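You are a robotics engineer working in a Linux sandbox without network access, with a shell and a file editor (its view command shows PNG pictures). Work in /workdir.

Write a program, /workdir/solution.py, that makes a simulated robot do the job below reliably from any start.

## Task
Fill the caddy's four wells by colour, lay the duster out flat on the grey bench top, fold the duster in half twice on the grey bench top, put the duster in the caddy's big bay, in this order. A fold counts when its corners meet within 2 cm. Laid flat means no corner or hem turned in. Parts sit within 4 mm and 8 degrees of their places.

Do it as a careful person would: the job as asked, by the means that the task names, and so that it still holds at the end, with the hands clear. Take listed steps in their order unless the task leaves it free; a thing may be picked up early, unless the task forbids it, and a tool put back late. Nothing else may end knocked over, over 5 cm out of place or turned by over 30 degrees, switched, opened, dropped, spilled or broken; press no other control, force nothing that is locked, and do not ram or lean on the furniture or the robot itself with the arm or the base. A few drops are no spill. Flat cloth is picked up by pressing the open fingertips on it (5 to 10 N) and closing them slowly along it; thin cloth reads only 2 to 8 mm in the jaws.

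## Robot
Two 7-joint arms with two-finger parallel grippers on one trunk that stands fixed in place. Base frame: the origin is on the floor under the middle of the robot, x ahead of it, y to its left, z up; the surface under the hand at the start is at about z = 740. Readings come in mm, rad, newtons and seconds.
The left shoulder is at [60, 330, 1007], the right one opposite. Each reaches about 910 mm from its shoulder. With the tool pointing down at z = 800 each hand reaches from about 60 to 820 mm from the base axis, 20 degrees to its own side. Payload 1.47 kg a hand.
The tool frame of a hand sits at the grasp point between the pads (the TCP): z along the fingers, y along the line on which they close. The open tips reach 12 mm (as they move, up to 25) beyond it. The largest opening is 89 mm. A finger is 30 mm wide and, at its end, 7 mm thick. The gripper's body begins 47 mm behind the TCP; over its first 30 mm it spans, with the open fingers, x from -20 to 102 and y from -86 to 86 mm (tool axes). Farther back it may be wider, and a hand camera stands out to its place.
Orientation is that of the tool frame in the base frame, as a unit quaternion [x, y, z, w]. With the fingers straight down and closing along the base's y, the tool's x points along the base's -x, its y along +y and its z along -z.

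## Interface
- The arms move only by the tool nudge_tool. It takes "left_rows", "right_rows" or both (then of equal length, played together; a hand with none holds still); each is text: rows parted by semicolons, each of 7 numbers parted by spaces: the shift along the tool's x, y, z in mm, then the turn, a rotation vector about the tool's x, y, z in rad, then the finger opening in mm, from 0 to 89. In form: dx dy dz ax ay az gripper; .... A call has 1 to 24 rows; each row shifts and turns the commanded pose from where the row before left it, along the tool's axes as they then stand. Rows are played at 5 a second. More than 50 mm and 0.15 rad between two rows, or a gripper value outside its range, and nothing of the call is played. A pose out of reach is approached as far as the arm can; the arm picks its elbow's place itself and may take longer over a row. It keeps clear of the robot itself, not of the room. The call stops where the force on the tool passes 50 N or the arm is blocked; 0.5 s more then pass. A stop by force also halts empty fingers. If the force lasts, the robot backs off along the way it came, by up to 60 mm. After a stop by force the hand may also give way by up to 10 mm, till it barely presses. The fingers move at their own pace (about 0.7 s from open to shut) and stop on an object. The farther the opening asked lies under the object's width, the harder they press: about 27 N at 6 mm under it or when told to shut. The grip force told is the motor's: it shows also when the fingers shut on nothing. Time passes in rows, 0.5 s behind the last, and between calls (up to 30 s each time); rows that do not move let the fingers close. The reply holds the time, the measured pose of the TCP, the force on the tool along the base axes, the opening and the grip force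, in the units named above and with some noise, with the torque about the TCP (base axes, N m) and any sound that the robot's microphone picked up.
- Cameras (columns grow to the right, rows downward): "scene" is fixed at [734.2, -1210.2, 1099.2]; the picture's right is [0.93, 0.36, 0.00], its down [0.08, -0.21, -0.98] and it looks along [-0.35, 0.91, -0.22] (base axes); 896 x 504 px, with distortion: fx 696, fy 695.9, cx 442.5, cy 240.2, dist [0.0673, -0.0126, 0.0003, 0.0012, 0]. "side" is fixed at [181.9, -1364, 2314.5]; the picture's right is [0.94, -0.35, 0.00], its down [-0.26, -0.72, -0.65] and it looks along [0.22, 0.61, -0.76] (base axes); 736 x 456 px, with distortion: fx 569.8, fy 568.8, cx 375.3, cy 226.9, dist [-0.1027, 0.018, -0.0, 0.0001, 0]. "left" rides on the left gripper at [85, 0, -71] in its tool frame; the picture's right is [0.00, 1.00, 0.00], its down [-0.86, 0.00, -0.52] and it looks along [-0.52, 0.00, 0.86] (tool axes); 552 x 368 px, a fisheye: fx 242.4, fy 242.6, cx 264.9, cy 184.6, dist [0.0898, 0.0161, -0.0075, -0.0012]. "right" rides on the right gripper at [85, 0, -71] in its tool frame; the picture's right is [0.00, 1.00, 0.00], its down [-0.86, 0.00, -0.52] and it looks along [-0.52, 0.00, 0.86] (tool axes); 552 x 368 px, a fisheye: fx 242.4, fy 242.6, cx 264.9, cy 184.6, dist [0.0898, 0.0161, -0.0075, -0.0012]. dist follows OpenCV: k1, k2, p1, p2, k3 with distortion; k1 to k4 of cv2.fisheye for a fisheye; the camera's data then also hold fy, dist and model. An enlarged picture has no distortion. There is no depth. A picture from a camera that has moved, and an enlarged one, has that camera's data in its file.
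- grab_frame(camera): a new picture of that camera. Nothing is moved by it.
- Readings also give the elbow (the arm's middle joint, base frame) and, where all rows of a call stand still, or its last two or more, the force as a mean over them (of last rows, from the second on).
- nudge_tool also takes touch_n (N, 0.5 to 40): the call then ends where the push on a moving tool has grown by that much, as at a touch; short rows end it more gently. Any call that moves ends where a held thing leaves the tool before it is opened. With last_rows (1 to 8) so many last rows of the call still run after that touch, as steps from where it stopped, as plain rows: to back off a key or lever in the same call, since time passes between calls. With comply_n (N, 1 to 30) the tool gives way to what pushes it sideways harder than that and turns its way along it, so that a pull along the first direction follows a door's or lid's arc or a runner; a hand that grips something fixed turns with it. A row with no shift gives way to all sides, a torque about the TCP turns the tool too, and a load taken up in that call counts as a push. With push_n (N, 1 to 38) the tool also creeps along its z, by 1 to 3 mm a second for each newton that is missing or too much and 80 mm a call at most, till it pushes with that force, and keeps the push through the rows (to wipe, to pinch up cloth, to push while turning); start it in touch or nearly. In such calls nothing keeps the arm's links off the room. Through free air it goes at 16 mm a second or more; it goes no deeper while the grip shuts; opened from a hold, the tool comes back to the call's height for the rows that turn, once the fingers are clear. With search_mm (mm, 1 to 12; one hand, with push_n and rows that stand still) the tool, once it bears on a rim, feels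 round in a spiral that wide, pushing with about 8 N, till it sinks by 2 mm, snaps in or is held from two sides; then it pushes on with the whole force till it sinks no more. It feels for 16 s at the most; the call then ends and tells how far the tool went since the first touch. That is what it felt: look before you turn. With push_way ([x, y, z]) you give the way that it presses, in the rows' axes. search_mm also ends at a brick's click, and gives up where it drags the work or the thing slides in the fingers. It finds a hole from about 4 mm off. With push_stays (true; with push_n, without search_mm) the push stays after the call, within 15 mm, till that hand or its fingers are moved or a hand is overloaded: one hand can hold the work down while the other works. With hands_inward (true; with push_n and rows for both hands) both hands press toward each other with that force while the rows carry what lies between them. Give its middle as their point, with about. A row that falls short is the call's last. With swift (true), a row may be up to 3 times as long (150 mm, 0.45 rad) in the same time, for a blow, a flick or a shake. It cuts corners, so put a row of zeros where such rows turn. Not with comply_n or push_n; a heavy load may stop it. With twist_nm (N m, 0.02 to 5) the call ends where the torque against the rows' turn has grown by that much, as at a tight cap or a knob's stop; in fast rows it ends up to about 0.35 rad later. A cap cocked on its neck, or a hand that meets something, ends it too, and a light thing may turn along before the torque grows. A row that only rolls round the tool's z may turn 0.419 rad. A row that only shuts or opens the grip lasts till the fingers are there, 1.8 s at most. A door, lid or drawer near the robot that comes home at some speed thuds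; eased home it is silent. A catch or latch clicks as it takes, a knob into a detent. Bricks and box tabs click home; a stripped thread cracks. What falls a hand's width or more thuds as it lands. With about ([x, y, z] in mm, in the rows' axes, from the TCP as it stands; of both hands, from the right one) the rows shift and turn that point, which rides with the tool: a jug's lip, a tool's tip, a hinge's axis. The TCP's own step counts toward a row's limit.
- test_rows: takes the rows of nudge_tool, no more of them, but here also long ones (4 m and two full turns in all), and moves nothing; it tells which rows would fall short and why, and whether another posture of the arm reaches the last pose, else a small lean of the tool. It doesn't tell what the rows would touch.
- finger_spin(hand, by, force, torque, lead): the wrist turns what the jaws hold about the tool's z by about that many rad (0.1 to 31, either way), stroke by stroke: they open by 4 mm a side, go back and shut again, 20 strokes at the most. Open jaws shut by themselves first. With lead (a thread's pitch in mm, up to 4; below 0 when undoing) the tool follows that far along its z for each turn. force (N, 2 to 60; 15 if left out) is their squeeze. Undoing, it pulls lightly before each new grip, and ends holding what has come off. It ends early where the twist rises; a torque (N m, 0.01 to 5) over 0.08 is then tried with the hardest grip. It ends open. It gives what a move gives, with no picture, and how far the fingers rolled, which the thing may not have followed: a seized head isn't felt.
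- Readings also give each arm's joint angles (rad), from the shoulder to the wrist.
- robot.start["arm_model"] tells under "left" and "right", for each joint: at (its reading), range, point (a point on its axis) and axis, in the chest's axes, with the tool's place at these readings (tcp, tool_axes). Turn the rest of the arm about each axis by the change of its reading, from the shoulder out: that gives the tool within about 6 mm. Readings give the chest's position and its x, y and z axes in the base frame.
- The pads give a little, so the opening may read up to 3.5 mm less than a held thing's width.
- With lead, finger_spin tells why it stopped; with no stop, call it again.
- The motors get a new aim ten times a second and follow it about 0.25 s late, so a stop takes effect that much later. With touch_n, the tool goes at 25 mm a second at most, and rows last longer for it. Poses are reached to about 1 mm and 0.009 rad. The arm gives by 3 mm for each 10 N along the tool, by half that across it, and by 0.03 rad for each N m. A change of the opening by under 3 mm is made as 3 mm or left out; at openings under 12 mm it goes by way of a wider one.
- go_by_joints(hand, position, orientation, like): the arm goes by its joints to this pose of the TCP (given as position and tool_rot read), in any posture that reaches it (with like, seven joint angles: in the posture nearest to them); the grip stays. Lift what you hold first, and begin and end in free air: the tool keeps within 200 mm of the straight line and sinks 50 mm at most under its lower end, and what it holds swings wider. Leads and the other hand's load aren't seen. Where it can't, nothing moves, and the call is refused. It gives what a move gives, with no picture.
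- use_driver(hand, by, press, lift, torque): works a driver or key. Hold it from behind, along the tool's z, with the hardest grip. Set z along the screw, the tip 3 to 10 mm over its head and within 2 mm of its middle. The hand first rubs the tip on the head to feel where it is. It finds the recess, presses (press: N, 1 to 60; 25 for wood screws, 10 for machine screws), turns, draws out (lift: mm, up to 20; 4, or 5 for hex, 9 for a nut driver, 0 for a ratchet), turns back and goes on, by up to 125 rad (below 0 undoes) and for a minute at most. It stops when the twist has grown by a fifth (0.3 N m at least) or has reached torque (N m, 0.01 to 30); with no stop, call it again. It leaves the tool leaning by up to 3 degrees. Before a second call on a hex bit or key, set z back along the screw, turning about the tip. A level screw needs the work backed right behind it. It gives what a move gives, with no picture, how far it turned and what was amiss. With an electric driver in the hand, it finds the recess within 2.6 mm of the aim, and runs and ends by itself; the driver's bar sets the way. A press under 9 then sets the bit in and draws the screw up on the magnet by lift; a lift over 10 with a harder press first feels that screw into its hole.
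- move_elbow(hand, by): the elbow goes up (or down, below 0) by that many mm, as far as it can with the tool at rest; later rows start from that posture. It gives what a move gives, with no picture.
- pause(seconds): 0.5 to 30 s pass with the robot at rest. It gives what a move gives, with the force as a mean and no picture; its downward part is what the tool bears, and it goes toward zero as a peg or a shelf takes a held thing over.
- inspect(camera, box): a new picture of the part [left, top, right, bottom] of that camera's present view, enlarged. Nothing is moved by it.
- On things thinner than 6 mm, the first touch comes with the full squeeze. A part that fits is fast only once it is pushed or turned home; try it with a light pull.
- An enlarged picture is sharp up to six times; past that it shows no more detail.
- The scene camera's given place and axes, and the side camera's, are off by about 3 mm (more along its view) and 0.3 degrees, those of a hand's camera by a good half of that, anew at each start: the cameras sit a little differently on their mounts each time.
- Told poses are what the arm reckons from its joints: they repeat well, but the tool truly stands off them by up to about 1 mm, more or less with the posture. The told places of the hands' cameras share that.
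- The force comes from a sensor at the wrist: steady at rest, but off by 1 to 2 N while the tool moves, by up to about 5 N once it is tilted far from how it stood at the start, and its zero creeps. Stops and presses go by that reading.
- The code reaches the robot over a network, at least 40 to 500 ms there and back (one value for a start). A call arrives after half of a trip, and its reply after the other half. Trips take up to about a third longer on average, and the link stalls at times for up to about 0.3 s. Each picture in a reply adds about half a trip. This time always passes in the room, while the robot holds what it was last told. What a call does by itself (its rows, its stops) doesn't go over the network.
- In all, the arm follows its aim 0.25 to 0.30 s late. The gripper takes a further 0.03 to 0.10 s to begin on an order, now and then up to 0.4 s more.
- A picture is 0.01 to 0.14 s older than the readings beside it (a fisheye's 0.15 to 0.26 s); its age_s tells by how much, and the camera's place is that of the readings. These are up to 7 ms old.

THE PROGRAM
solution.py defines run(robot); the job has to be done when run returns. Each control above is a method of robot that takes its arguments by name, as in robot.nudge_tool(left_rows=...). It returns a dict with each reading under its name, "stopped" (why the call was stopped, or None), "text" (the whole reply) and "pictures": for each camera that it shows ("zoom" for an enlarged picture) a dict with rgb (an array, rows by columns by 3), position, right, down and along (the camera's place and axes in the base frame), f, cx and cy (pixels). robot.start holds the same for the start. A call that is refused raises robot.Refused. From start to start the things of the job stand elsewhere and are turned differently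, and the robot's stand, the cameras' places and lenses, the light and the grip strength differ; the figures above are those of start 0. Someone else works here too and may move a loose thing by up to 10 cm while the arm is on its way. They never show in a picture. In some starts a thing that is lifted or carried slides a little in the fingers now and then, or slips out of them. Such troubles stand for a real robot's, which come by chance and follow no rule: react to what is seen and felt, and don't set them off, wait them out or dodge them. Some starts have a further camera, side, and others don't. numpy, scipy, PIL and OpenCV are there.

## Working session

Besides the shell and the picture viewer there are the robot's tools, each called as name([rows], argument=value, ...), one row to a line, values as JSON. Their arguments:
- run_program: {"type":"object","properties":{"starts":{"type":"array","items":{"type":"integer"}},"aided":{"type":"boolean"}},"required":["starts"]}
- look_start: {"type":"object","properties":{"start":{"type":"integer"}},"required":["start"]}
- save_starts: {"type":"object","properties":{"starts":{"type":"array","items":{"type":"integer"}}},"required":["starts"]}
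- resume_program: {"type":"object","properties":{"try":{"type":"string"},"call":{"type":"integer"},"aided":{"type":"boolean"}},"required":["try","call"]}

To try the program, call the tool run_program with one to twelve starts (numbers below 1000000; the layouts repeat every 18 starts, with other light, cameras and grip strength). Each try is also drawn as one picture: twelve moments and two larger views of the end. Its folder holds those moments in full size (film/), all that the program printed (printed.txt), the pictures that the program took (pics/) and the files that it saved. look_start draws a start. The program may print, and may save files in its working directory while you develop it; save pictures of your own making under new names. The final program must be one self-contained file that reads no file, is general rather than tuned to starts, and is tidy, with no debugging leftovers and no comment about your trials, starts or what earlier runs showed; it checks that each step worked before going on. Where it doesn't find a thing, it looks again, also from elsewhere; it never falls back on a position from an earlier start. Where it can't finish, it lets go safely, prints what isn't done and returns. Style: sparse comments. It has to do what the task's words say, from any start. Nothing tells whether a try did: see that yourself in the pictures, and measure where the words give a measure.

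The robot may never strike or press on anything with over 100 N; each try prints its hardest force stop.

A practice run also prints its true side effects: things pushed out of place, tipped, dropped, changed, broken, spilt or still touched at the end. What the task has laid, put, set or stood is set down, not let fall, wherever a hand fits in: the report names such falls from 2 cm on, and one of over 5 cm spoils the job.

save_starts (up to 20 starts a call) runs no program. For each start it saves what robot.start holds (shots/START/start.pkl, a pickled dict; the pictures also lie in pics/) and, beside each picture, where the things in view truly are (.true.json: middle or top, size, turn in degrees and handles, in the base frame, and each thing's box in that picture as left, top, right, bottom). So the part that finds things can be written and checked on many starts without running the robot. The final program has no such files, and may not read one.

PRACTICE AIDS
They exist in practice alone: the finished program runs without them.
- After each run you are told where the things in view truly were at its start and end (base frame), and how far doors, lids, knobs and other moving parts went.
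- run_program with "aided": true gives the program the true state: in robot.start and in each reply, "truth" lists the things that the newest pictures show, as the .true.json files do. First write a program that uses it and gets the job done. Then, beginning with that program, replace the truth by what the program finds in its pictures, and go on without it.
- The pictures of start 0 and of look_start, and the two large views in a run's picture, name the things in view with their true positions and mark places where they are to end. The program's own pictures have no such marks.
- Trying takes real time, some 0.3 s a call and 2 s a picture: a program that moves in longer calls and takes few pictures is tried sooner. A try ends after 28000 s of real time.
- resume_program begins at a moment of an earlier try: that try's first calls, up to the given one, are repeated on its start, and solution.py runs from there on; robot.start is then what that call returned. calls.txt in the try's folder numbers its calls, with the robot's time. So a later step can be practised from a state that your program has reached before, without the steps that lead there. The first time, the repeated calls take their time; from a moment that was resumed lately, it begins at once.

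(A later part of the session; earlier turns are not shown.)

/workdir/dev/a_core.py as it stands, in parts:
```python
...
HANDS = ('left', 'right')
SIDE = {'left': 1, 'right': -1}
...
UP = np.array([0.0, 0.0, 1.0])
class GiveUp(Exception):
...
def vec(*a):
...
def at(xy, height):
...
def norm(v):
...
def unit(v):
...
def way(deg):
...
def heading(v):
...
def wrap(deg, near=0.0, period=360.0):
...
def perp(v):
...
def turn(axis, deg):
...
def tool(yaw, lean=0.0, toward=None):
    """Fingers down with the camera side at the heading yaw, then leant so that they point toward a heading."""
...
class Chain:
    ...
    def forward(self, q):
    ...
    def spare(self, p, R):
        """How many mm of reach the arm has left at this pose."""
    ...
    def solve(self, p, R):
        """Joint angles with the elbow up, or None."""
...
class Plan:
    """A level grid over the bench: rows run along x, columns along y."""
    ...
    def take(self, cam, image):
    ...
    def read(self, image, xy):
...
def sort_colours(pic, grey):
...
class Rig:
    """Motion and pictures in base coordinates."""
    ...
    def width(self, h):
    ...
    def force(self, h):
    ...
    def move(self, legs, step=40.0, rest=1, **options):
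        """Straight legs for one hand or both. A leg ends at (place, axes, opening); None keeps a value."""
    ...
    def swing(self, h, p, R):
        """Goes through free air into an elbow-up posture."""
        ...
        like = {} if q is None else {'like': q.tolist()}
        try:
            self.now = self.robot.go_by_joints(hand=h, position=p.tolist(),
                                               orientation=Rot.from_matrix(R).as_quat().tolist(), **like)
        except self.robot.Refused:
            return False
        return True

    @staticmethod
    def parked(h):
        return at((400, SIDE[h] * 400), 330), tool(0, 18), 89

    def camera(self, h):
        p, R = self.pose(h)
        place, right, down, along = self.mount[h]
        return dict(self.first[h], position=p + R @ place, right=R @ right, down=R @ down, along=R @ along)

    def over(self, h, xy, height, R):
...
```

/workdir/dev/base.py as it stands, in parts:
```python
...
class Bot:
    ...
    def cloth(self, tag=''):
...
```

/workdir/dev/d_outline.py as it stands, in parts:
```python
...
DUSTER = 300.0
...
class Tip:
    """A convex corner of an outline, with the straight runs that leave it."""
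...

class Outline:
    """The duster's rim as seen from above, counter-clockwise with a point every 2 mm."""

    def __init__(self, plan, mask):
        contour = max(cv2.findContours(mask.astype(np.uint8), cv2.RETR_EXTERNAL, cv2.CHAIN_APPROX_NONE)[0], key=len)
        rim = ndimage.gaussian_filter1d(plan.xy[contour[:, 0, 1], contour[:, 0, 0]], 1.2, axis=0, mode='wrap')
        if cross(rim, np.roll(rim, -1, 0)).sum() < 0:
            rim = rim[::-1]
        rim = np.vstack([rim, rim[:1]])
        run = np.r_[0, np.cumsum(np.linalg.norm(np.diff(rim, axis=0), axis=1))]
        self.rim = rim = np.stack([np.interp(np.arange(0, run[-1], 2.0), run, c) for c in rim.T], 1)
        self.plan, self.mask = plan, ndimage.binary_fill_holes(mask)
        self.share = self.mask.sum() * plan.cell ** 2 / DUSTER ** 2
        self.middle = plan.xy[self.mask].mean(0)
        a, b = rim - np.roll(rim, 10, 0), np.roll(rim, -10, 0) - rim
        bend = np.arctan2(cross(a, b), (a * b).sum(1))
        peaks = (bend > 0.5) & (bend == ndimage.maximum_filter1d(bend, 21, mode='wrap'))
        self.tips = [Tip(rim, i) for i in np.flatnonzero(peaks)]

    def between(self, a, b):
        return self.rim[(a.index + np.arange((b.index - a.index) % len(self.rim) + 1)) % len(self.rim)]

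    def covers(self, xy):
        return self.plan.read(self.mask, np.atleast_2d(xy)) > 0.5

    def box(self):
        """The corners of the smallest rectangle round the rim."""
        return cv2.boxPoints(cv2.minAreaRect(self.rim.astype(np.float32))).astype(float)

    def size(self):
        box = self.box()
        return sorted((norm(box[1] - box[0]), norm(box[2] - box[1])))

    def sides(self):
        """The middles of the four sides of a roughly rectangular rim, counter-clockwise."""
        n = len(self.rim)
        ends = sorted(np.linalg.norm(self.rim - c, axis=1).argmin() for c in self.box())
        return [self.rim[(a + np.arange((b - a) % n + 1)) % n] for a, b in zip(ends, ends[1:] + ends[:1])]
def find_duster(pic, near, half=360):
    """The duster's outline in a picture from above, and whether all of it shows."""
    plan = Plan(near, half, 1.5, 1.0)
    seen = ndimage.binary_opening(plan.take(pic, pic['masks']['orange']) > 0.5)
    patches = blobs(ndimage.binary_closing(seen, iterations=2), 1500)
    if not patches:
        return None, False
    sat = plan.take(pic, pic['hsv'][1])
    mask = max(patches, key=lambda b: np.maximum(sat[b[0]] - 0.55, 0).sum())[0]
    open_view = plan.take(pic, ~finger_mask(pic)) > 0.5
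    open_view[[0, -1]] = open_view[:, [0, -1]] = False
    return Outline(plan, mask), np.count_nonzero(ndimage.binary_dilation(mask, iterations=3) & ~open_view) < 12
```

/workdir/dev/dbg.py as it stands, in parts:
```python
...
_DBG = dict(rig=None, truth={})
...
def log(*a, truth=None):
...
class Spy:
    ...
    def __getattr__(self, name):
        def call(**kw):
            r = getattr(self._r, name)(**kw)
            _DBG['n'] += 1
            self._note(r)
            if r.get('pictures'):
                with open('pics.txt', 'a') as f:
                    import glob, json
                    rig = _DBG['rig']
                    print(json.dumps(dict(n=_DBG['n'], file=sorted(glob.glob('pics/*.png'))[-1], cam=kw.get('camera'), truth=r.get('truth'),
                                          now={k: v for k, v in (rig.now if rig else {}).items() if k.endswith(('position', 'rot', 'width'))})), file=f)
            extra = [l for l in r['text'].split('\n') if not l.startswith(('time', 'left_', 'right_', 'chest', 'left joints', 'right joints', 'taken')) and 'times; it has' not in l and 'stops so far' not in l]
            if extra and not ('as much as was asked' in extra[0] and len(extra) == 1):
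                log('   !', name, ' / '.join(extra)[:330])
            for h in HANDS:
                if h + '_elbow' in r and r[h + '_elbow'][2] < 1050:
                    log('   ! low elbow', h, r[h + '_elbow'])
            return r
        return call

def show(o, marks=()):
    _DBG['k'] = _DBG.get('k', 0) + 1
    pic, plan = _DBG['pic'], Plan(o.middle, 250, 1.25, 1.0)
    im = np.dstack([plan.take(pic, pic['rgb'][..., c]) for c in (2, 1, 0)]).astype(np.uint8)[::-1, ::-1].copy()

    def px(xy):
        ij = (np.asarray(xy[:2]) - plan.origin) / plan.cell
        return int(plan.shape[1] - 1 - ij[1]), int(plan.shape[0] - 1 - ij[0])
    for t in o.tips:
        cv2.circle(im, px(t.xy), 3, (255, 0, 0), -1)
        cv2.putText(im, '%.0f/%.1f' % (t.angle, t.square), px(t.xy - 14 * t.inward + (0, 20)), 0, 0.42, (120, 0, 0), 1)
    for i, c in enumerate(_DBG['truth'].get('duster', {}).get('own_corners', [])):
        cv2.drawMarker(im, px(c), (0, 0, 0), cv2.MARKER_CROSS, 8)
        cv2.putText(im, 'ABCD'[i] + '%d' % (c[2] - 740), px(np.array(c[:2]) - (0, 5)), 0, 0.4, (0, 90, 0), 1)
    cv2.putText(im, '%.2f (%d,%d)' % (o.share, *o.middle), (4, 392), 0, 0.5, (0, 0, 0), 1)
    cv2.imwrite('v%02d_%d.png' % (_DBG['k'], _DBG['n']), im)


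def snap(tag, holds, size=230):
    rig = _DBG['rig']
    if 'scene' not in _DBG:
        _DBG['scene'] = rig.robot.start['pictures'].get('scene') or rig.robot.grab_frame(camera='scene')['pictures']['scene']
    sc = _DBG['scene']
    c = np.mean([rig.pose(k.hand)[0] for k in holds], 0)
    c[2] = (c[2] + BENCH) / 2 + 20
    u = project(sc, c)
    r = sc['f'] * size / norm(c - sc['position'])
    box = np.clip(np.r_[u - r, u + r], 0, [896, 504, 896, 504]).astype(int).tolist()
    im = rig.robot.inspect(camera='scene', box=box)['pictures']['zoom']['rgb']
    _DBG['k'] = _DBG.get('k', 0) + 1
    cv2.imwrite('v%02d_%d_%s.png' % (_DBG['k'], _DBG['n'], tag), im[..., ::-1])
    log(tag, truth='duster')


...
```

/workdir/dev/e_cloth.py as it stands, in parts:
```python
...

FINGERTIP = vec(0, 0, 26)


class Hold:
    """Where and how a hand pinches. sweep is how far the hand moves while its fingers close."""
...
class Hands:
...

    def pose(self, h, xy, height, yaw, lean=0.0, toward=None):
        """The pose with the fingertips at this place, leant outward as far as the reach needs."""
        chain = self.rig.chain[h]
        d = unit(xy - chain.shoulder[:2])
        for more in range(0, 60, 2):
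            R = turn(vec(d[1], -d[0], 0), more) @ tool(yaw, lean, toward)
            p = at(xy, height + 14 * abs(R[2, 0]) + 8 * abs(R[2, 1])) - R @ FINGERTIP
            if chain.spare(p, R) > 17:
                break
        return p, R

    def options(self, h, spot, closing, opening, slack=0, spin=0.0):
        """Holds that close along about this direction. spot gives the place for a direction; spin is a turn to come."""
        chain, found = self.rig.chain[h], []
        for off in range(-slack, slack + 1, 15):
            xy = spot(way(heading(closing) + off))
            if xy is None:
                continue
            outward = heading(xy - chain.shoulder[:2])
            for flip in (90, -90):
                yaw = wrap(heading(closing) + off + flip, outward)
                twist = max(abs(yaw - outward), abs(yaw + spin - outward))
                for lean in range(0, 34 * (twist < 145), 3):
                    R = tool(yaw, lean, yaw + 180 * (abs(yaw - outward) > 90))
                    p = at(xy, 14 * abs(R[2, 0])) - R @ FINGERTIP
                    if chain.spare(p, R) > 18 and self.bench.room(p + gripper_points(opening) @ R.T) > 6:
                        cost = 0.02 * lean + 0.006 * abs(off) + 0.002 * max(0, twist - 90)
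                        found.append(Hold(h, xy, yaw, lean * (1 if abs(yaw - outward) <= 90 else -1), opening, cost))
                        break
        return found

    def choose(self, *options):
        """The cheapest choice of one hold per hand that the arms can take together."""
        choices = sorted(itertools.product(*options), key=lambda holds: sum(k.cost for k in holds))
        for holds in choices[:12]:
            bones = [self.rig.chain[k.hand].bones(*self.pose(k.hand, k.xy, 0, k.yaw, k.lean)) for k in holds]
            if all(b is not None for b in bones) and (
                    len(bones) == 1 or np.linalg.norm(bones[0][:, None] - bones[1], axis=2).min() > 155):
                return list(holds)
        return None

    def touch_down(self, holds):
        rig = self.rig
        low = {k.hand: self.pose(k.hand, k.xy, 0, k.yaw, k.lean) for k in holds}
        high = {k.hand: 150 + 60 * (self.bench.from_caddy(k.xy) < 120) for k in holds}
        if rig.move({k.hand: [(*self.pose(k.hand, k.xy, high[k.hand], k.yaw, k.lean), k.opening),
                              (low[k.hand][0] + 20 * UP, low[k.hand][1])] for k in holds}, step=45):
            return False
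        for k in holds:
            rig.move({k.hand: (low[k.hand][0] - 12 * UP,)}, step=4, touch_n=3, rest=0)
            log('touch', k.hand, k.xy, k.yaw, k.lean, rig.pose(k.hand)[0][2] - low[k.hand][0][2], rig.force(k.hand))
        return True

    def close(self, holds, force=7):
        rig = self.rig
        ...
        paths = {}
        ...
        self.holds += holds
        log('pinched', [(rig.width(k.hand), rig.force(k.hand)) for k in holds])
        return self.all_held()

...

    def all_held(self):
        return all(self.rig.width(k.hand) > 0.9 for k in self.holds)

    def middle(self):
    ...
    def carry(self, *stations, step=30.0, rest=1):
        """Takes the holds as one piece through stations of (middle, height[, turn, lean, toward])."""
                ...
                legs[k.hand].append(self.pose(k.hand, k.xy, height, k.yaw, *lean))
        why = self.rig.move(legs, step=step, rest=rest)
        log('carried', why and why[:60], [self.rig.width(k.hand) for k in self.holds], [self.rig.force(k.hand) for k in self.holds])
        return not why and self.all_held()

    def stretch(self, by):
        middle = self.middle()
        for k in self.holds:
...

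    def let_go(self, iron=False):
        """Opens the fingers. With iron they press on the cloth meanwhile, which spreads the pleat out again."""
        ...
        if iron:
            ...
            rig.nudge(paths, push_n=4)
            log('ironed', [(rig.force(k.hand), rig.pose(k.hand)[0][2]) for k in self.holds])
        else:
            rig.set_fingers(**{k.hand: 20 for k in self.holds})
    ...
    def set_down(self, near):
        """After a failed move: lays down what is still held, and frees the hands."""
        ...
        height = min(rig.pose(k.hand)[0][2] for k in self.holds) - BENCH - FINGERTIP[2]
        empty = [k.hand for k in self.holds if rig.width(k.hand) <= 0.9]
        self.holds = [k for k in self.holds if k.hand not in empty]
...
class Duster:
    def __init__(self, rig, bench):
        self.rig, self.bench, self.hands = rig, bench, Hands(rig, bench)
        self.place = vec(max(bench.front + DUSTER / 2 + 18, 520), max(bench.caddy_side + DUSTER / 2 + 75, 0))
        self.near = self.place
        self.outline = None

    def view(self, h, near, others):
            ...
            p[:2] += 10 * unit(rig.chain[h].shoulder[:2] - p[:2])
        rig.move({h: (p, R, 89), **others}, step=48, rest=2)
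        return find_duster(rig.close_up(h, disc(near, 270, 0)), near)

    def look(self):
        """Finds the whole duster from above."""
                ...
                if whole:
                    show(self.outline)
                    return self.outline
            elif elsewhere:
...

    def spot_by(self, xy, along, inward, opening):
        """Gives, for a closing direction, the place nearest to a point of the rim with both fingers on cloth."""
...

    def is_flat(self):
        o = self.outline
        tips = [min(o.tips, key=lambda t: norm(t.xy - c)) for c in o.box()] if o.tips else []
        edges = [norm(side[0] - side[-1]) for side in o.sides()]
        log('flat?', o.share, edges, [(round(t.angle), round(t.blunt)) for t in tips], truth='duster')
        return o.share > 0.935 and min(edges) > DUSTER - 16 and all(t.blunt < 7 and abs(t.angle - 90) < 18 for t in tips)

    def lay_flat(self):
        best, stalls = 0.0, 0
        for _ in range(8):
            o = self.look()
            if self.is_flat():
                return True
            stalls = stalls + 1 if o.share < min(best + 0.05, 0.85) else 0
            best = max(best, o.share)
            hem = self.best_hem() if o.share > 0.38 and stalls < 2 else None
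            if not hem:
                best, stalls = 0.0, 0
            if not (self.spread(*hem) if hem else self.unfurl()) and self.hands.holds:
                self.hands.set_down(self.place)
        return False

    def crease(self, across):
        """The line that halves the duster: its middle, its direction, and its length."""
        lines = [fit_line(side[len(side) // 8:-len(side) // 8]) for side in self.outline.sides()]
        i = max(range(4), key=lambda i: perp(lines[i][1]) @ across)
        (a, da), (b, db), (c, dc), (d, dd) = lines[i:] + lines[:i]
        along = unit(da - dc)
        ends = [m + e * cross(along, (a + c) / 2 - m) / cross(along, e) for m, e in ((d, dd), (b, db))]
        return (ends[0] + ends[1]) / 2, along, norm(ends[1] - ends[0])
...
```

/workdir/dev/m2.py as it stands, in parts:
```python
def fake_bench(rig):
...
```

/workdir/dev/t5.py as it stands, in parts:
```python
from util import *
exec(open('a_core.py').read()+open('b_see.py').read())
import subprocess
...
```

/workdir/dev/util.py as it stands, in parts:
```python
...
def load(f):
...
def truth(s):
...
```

View /workdir/v/a.png

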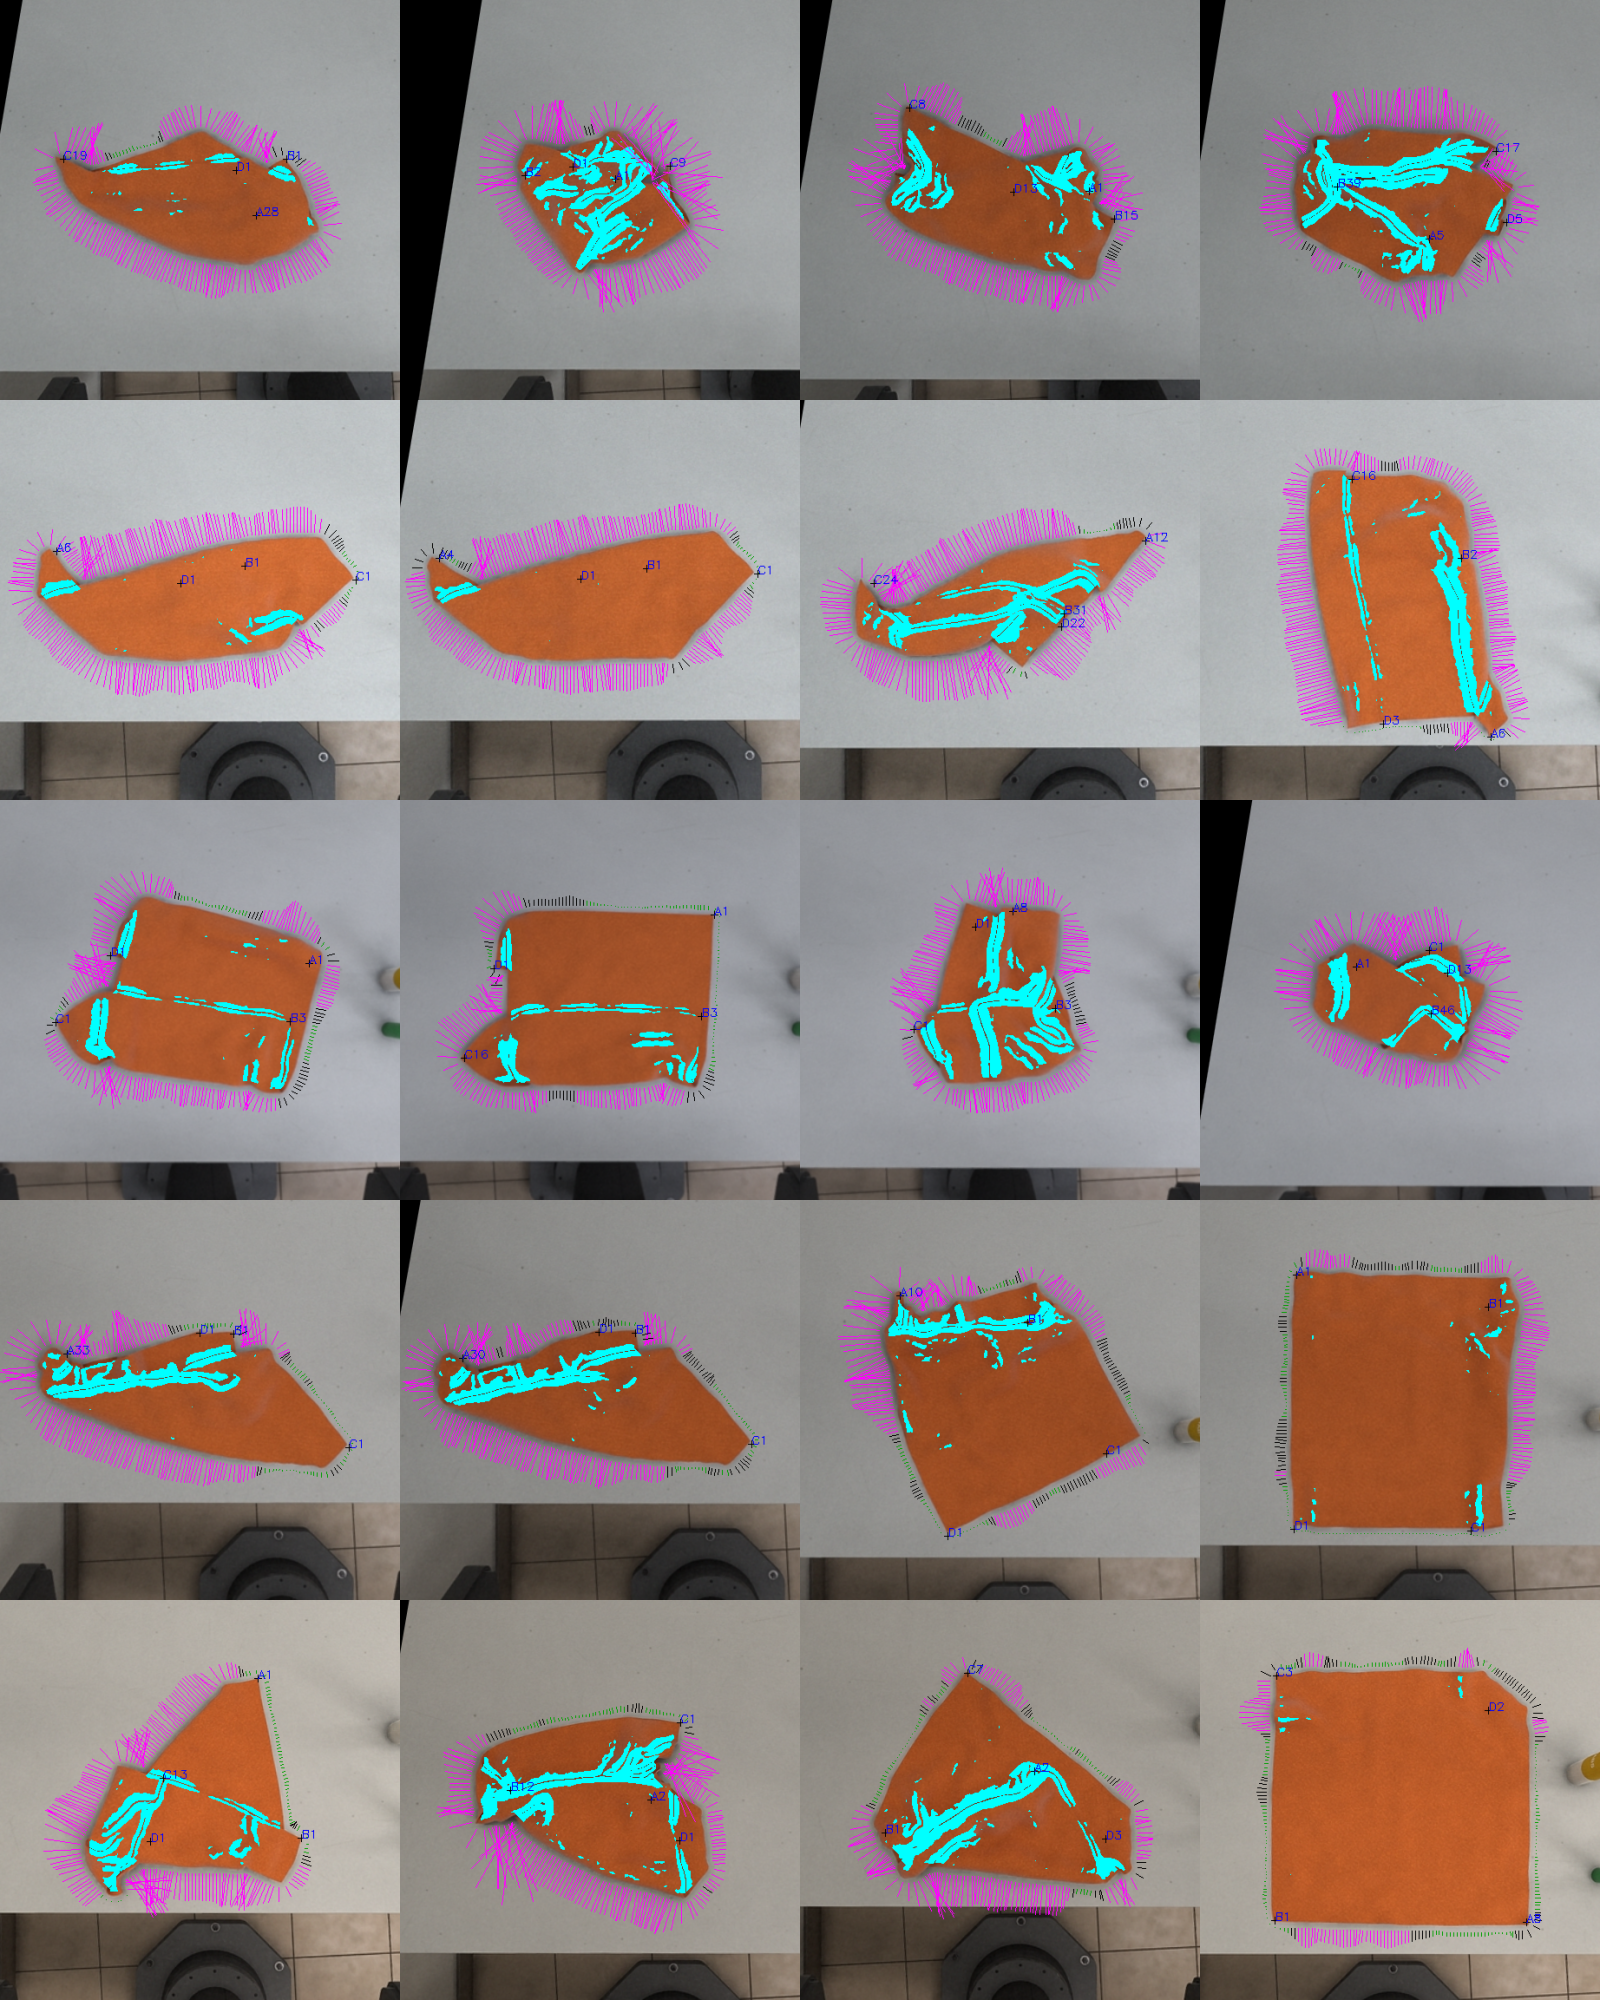

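```bash
cd /workdir/dev; cp e_cloth.py old_e_cloth13.py; python3 - <<'E'
import re
s=open('d_outline.py').read()
s=s.replace('''        self.tips = [Tip(rim, i) for i in np.flatnonzero(peaks)]
''','''        self.tips = [Tip(rim, i) for i in np.flatnonzero(peaks)]
        self.forth = np.array([unit(d) for d in np.roll(rim, -7, 0) - np.roll(rim, 7, 0)])
        self.inward = self.forth[:, ::-1] * (-1, 1)

    def judge(self, red, bare):
        """Rates the rim: a single flat layer darkens the bench beside it hardly at all and has no edges behind it."""
        def blur(image, where, mm):
            weight = cv2.GaussianBlur(where.astype(np.float32), (0, 0), mm / self.plan.cell)
            return cv2.GaussianBlur(image * where, (0, 0), mm / self.plan.cell) / (weight + 1e-6)
        away = ndimage.distance_transform_edt(~self.mask) * self.plan.cell
        lit = self.plan.read(blur(red, bare & (away > 20) & (away < 45), 14), self.rim - 22 * self.inward)
        beside = np.mean([self.plan.read(red, self.rim - d * self.inward) for d in (4, 5, 6, 7)], 0)
        self.halo = ndimage.uniform_filter1d(np.clip(1 - beside / (lit + 1e-6), 0, 0.3) + (lit < 20), 9, mode='wrap')
        shade = blur(np.log(red + 8), ndimage.binary_erosion(self.mask, iterations=2), 1.6)
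        steep = np.hypot(*np.gradient(shade, self.plan.cell)) > 0.011
        self.creases = steep & ndimage.binary_erosion(self.mask, iterations=4)
        self.ruffled = blur(self.creases.astype(np.float32), self.mask, 11)
        behind = self.plan.read(self.ruffled, self.rim + 16 * self.inward)
        self.clean = ndimage.uniform_filter1d(np.exp(-(self.halo / 0.105) ** 2), 19, mode='wrap') * np.exp(-behind / 0.3)
''')
s=s.replace('''    return Outline(plan, mask), np.count''','''    outline = Outline(plan, mask)
    outline.judge(plan.take(pic, pic['rgb'][..., 0]), plan.take(pic, pic['masks']['pale']) > 0.9)
    return outline, np.count''')
s=s.replace('''class Outline:''','''class Site:
    """A point of the rim that a hand might take, with the ways in which the rim runs on from it."""

    def __init__(self, outline, i, tip=None):
        self.xy, self.clean, self.square = outline.rim[i], outline.clean[i], tip.square if tip else 0.0
        self.back, self.forth = (tip.back, tip.forth) if tip else (-outline.forth[i], outline.forth[i])
        self.inward = outline.inward[i]


class Outline:''')
s=s.replace('''    def between(self, a, b):
        return self.rim[(a.index + np.arange((b.index - a.index) % len(self.rim) + 1)) % len(self.rim)]
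''','''    def sites(self):
        plain = [i for i in range(0, len(self.rim), 7) if all(norm(self.rim[i] - t.xy) > 30 for t in self.tips)]
        return [Site(self, t.index, t) for t in self.tips] + [Site(self, i) for i in plain]
''')
open('d_outline.py','w').write(s)

s=open('e_cloth.py').read()
a=s.index("    def pose(self, h, xy, height"); b=s.index("    def options(")
s=s[:a]+'''    def pose(self, h, xy, height, yaw, lean=0.0, toward=None):
        """The pose with the fingertips at this place, leant outward as far as the reach needs."""
        chain = self.rig.chain[h]
        d = unit(xy - chain.shoulder[:2])
        if abs(d @ way(yaw)) > 0.8:
            d = way(yaw) * np.sign(d @ way(yaw))
        for more in range(0, 60, 2):
            R = turn(vec(d[1], -d[0], 0), more) @ tool(yaw, lean, toward)
            p = at(xy, height + 14 * abs(R[2, 0]) + 8 * abs(R[2, 1])) - R @ FINGERTIP
            if chain.spare(p, R) > 17:
                break
        return p, R

'''+s[b:]
s=s.replace("for lean in range(0, 34 * (twist < 145), 3):","for lean in range(0, 37 * (twist < 140), 3):")
a=s.index("    def stretch(self, by):"); b=s.index("    def let_go(")
s=s[:a]+'''    def tauten(self, most):
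        """Draws the left hand away from the right till the cloth between them pulls."""
        rig = self.rig
        left, right = sorted(self.holds, key=lambda k: k.hand)
        apart, (p, _) = unit(left.xy - right.xy), rig.pose('left')
        if most > 4:
            why = rig.move({'left': (p + most * np.r_[apart, 0],)}, step=3.5, touch_n=3, rest=0)
            left.xy = left.xy + ((rig.pose('left')[0] - p)[:2] @ apart - 5 * bool(why)) * apart
            log('taut', most, norm(rig.pose('left')[0] - p), norm(left.xy - right.xy), why and why[:50], rig.force('left'), rig.force('right'), rig.width('left'), rig.width('right'))
        return self.all_held()

'''+s[b:]
s=s.replace('''        why = self.rig.move(legs, step=step, rest=rest)
        log('carried', why and why[:60], [self.rig.width(k.hand) for k in self.holds], [self.rig.force(k.hand) for k in self.holds])
''','''        why = self.rig.move(legs, step=step, rest=rest)
        if why or not self.all_held():
            log('carry failed', why and why[:60], [self.rig.width(k.hand) for k in self.holds])
        elif height > 100:
            self.rig.raise_elbows()
''')
s=s.replace("""            log('touch', k.hand, k.xy, k.yaw, k.lean, rig.pose(k.hand)[0][2] - low[k.hand][0][2], rig.force(k.hand))
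""","""            log('touch', k.hand, k.xy, k.yaw, k.lean, rig.pose(k.hand)[0][2] - low[k.hand][0][2], rig.now[k.hand + '_elbow'])
""")
s=s.replace("log('pinched', [(rig.width(k.hand), rig.force(k.hand)) for k in holds])","log('pinched', [rig.width(k.hand) for k in holds])")
s=s.replace("""            log('ironed', [(rig.force(k.hand), rig.pose(k.hand)[0][2]) for k in self.holds])
""","")
s=s.replace("vec(max(bench.front + DUSTER / 2 + 18, 520), max","vec(max(bench.front + DUSTER / 2 + 22, 570), max")
s=s.replace('''        rig.move({h: (p, R, 89), **others}, step=48, rest=2)
''','''        rig.move({h: (p, R, 89), **others}, step=48, rest=2)
        rig.straighten(h, *others)
''')
s=s.replace("                    show(self.outline)\n                    return self.outline","                    return self.outline")
a=s.index("    def spot_by("); b=s.index("    def is_flat(")
s=s[:a]+'''    def spot_by(self, site):
        """Gives, for a closing direction, the place nearest to a site with both fingers on the cloth."""
        o = self.outline
        places = site.xy + NEARBY
        places = places[o.covers(places) & (places[:, 0] > self.bench.front + 22)]

        def spot(closing):
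            feet = [a * (PINCH / 2 + 6) * closing + b * 11 * perp(closing) for a in (-1, 1) for b in (-1, 1)]
            good = np.all([o.covers(places + f) for f in feet], 0)
            return places[good.argmax()] if good.any() else None
        return spot

    def pair_holds(self, a, b, slack):
        """The cheapest way to take two sites so that the hands can then turn to face the robot."""
        along, options = unit(b.xy - a.xy), []
        spots = self.spot_by(a), self.spot_by(b)
        for order in (HANDS, HANDS[::-1]):
            spin = wrap(90 - heading(-along * SIDE[order[0]]))
            holds = abs(spin) < 112 and self.hands.choose(
                *[self.hands.options(h, spot, along, PINCH, slack, spin) for h, spot in zip(order, spots)])
            if holds:
                for k, d in zip(holds, (along, -along)):
                    k.sweep = 16 * (way(k.yaw + 90) @ d) * way(k.yaw + 90)
                if norm(holds[0].xy + holds[0].sweep - holds[1].xy - holds[1].sweep) > 145:
                    options.append((sum(k.cost for k in holds) + 0.002 * abs(spin), holds))
        return min(options, key=lambda v: v[0], default=(0, None))

    def best_pair(self):
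        """Two single-layer places far apart, best the two ends of one hem: (worth, holds, way to the body)."""
        pairs = []
        for a, b in itertools.permutations([s for s in self.outline.sites() if s.clean > 0.25], 2):
            length, along = norm(b.xy - a.xy), unit(b.xy - a.xy)
            if length < 185:
                continue
            if length < DUSTER + 12 and min(a.forth @ along, -b.back @ along) > 0.955:
                worth, body = 0.8 + 0.005 * (length - 200) + 0.4 * (a.square + b.square), perp(along)
            elif along[1] > 0:
                corners = a.square * b.square * (0.4 if length < DUSTER else -0.4)
                worth, body = 0.55 * min(1, length / 280) + corners, None
            else:
                continue
            pairs.append((worth * math.sqrt(a.clean * b.clean) * min(a.clean, b.clean) ** 0.5, a, b, body))
        best, tried = (0.0, None, None), []
        for worth, a, b, body in sorted(pairs, key=lambda v: -v[0]):
            if worth < best[0] or len(tried) > 9:
                break
            if all(norm(a.xy - p) + norm(b.xy - q) > 35 for p, q in tried):
                tried.append((a.xy, b.xy))
                cost, holds = self.pair_holds(a, b, 90 if body is None else 30)
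                worth *= (1 - 0.15 * cost) * self.untried(a) * self.untried(b)
                if holds and worth > best[0]:
                    best = worth, holds, body
        return best

    def untried(self, site):
        return 0.5 ** sum(norm(site.xy - xy) < 45 for xy in self.missed)

    def pinch(self, holds):
        if self.hands.pinch(holds):
            return True
        self.missed += [k.xy for k in holds if not self.hands.has(k)]
        return False

    def lay_pair(self, body=None):
        """Lifts both holds, pulls the cloth taut and trails it out flat. body is the way to it from a held hem."""
        hands = self.hands
        left, right = sorted(hands.holds, key=lambda k: k.hand)
        here, spin = hands.middle(), wrap(90 - heading(left.xy - right.xy))
        hem = body is not None
        back = vec(np.sign((turn(UP, spin)[:2, :2] @ body)[0]) if hem else -1, 0)
        height, drift = (305, body) if hem else (345, unit(self.near - here))
        end = self.place - (DUSTER / 2 - 12) * back
        if not hands.carry((here + 25 * drift, 90), (here + 70 * drift, height), (self.place, height, spin)):
            return False
        if not hands.tauten(30 if hem else 380 - norm(left.xy - right.xy)):
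            return False
        end[1] = max(end[1], self.bench.caddy_side + 85 + norm(left.xy - right.xy) / 2)
        if not hands.carry((end + (height + 35) * back, height - 8), rest=2):
            return False
        if not hands.carry((end + (height - 15) * back, height - 80), (end + 60 * back, 28), (end, 3), step=24):
            return False
        hands.let_go(iron=True)
        self.near, self.missed = vec(self.place[0], end[1]), []
        return True

    def best_tip(self):
        """A hold, by the left hand if it can, at the place that stands out most freely."""
        o, options = self.outline, []
        rated = [((0.3 + s.clean + 0.5 * s.square + 0.004 * norm(s.xy - o.middle)) * self.untried(s), s) for s in o.sites()]
        for worth, site in sorted(rated, key=lambda v: -v[0])[:8]:
            for h in HANDS:
                for hold in self.hands.choose(self.hands.options(h, self.spot_by(site), site.inward, PINCH, 90)) or []:
                    astray = norm(hold.xy - site.xy)
                    options.append((worth - 0.2 * hold.cost - 0.01 * astray - 2 * (h == 'right'), hold))
        if not options:
            raise GiveUp('the duster is out of reach')
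        return max(options, key=lambda v: v[0])[1]

    def second_hold(self, first):
        """A single-layer place for the right hand, as far from the trailing corner as there is one."""
        sites = self.outline.sites()
        tail = max(sites, key=lambda s: norm(s.xy - first.xy))
        length = norm(tail.xy - first.xy)
        rated = [(s.clean * (0.25 + min(norm(s.xy - tail.xy), 170) / 170), s) for s in sites if norm(s.xy - first.xy) > 200]
        options = []
        for worth, site in sorted(rated, key=lambda v: -v[0])[:8]:
            holds = self.hands.options('right', self.spot_by(site), site.forth, PINCH, 90)
            options += [(worth * (1 - 0.15 * k.cost), k) for k in self.hands.choose(holds, [first])[:1] or []]
        worth, hold = max(options, key=lambda v: v[0], default=(0, None))
        log('trailed', length, worth, self.rig.width('left'))
        show(self.outline, [hold] if hold else [], 'second %.2f L%.0f' % (worth, length))
        return hold if worth > 0.3 and length > 270 else None

    def unfurl(self):
        """Lets the duster hang from one hand and trails it out to the left; then the other hand joins in."""
        hands, hold = self.hands, self.best_tip()
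        show(self.outline, [hold], 'unfurl')
        start = vec(self.place[0] - 40, max(self.bench.caddy_side, -150))
        if not self.pinch([hold]):
            return False
        drift, spin = unit(self.near - hold.xy), np.clip(hold.yaw, -30, 30) - hold.yaw
        if not hands.carry((hold.xy + 40 * drift, 200), (hold.xy + 60 * drift, 430), (start + (0, 30), 430, spin), rest=3):
            return False
        if hold.hand == 'right' or not hands.carry((start + (0, 100), 345), (start + (0, 400), 55), (start + (0, 470), 14)):
            return False
        hold.lean, hold.cost = 0, 0
        self.near, self.missed = start + (0, 290), []
        self.outline, _ = self.view('right', start + (0, 200), {})
        second = self.outline and self.second_hold(hold)
        return bool(second) and self.pinch([second]) and self.lay_pair()

'''+s[b:]
a=s.index("    def is_flat("); b=s.index("    def crease(")
s=s[:a]+'''    def is_flat(self):
        o = self.outline
        tips = [min(o.tips, key=lambda t: norm(t.xy - c)) for c in o.box()] if o.tips else []
        edges = [norm(side[0] - side[-1]) for side in o.sides()]
        log('flat?', o.share, edges, [(round(t.angle), round(t.blunt)) for t in tips], truth='duster')
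        return o.share > 0.94 and min(edges) > DUSTER - 14 and all(t.blunt < 7 and abs(t.angle - 90) < 18 for t in tips)

    def lay_flat(self):
        best, stalls = 0.0, 0
        for _ in range(MOVES):
            o = self.look()
            if self.is_flat():
                show(o, [], 'FLAT')
                return True
            stalls = stalls + 1 if o.share < min(best + 0.04, 0.8) else 0
            best = max(best, o.share)
            worth, holds, body = self.best_pair()
            if worth > 0.25 and stalls < 3:
                show(o, holds, '%s %.2f' % ('pair' if body is None else 'hem', worth))
                done = self.pinch(holds) and self.lay_pair(body)
            else:
                best, stalls = 0.0, 0
                done = self.unfurl()
            if not done and self.hands.holds:
                self.hands.set_down(self.place)
        show(self.look(), [], 'end')
        return False

'''+s[b:]
s=s.replace("FINGERTIP = vec(0, 0, 26)\n","""FINGERTIP = vec(0, 0, 26)
PINCH, MOVES = 36, 8
NEARBY = np.array(sorted(itertools.product(range(-54, 55, 2), repeat=2), key=norm), float)
""")
s=s.replace('''    def all_held(self):
        return all(self.rig.width(k.hand) > 0.9 for k in self.holds)
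''','''    def has(self, hold):
        return 0.9 < self.rig.width(hold.hand) < 25

    def all_held(self):
        return all(map(self.has, self.holds))
''')
s=s.replace("empty = [k.hand for k in self.holds if rig.width(k.hand) <= 0.9]","empty = [k.hand for k in self.holds if not self.has(k)]")
s=s.replace('''                return list(holds)
        return None
''','''                return list(holds)
        return []
''')
s=s.replace("        self.outline = None\n","        self.outline, self.missed = None, []\n")
s=s.replace("[:1] or []]","[:1]]").replace("PINCH, 90)) or []:","PINCH, 90)):")
open('e_cloth.py','w').write(s)

s=open('a_core.py').read()
s=s.replace('''    @staticmethod
    def parked(h):''','''    def straighten(self, *hands):
        """Brings a free arm whose elbow has wandered back into the elbow-up posture."""
        for h in hands:
            p, R = self.pose(h)
            q = self.chain[h].solve(p, R)
            if q is not None and norm(self.chain[h].forward(q)[2][3] - self.now[h + '_elbow']) > 110:
                log('straighten', h, self.now[h + '_elbow'], self.chain[h].forward(q)[2][3], self.now[h + '_joint angles'])
                self.swing(h, p, R)

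    def raise_elbows(self):
        for h in HANDS:
            if self.now[h + '_elbow'][2] < self.chain[h].shoulder[2] + 90:
                before = self.now[h + '_elbow']
                self.now = self.robot.move_elbow(hand=h, by=150)
                log('elbow', h, before, self.now[h + '_elbow'])

    @staticmethod
    def parked(h):''')
open('a_core.py','w').write(s)

s=open('dbg.py').read()
a=s.index("def show("); b=s.index("def snap(")
s=s[:a]+'''def show(o, holds=(), tag=''):
    _DBG['k'] = _DBG.get('k', 0) + 1
    pic, plan = _DBG['pic'], Plan(o.middle, 230, 1.15, 1.0)
    im = np.dstack([plan.take(pic, pic['rgb'][..., c]) for c in (2, 1, 0)]).astype(np.uint8)[::-1, ::-1].copy()

    def px(xy):
        ij = (np.asarray(xy[:2]) - plan.origin) / plan.cell
        return int(plan.shape[1] - 1 - ij[1]), int(plan.shape[0] - 1 - ij[0])
    for p, d, c in zip(o.rim[::3], o.inward[::3], o.clean[::3]):
        if c > 0.25:
            cv2.line(im, px(p - 9 * d), px(p - (9 + 14 * c) * d), (0, 170, 0) if c > 0.6 else (0, 200, 220), 2)
    for k in holds:
        c = way(k.yaw + 90)
        for s in (-1, 1):
            m = k.xy + s * (k.opening / 2 + 3) * c
            cv2.line(im, px(m - 15 * perp(c)), px(m + 15 * perp(c)), (255, 0, 0) if k.hand == 'left' else (255, 255, 0), 5)
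    for i, c in enumerate(_DBG['truth'].get('duster', {}).get('own_corners', [])):
        cv2.circle(im, px(c), 4, (0, 0, 0), -1)
        cv2.putText(im, 'ABCD'[i], px(np.array(c[:2]) - (0, 5)), 0, 0.7, (0, 0, 0), 2)
    cv2.putText(im, '%.2f %s' % (o.share, tag), (4, 392), 0, 0.85, (160, 0, 0), 2)
    cv2.imwrite('v%02d_%d.png' % (_DBG['k'], _DBG['n']), im)
    log('>>', tag)


'''+s[b:]
s=s.replace('''            if extra and not ('as much as was asked' in extra[0] and len(extra) == 1):
                log('   !', name, ' / '.join(extra)[:330])
            for h in HANDS:
                if h + '_elbow' in r and r[h + '_elbow'][2] < 1050:
                    log('   ! low elbow', h, r[h + '_elbow'])
''','''            extra = [l for l in extra if 'as much as was asked' not in l]
            text = ' / '.join(extra)[:260]
            if text and text not in _DBG.setdefault('said', set()):
                _DBG['said'].add(text)
                log('   !', name, text)
''')
open('dbg.py','w').write(s)
E
cat > t6.py <<'E'
import sys; sys.path.insert(0,'/workdir'); sys.path.insert(0,'/workdir/dev')
import os,shutil; shutil.rmtree('/tmp/t6start0',ignore_errors=True); os.makedirs('/tmp/t6start0',exist_ok=True); os.chdir('/tmp/t6start0'); open('log.txt','w')
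import solution as S, util, pickle, numpy as np, time, json
class R: pass
for a in sys.argv[1:]:
    run,s=a.split(':'); s=int(s)
    r=R(); r.start=pickle.load(open('/workdir/shots/%d/start.pkl'%(s%18),'rb'))
    rig=S.Rig(r); S._DBG['rig']=rig; S._DBG['n']=0; S._DBG['truth']=util.truth(s%18)
    d=S.Duster(rig,S.fake_bench(rig))
    for l in open('/workdir/runs/%s_start%d/pics.txt'%(run,s)):
        j=json.loads(l)
        if j['cam']!='left': continue
        pic=S.sort_colours(util.load('/workdir/runs/%s_start%d/'%(run,s)+j['file']),rig.grey[j['cam']])
        t=[t for t in j['truth'] if t['name']=='duster'][0]; S._DBG['truth']['duster']=t
        t0=time.time()
        o,whole=S.find_duster(pic,np.array(t['centre'][:2])); d.outline=o
        S._DBG['n']=j['n']; t1=time.time()
        w,holds,body=d.best_pair()
        if w>0.25: S.show(o,holds,'%s %.2f'%('pair' if body is None else 'hem',w))
        else: S.show(o,[d.best_tip()],'unfurl %.2f'%w)
        print('%.1f/%.1f'%(t1-t0,time.time()-t1),end=' ')
E
./mk.sh a_core.py dbg.py b_see.py c_wells.py d_outline.py e_cloth.py m2.py && python3 t6.py 008:0 008:3 008:12 008:13 008:11 008:9 && python3 rows.py 230 8 hang /tmp/t6start0
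```

```text
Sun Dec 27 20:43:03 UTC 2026
0.1/0.2 0.1/0.0 0.1/0.2 0.1/0.2 0.1/0.3 0.1/0.2 0.1/0.2 0.1/0.2 0.1/0.2 0.1/0.0 0.1/0.2 0.1/0.1 0.1/0.2 0.1/0.2 0.1/0.0 0.1/0.1 0.1/0.2 0.1/0.2 0.1/0.2 0.1/0.0 0.1/0.2 0.1/0.2 0.1/0.0 0.1/0.3 0.1/0.2 0.1/0.2 0.1/0.6 0.1/0.3 0.1/0.0 0.1/0.1 0.1/0.3 0.1/0.0 0.1/0.1 0.1/0.1 0.1/0.1 0.1/0.1 
```

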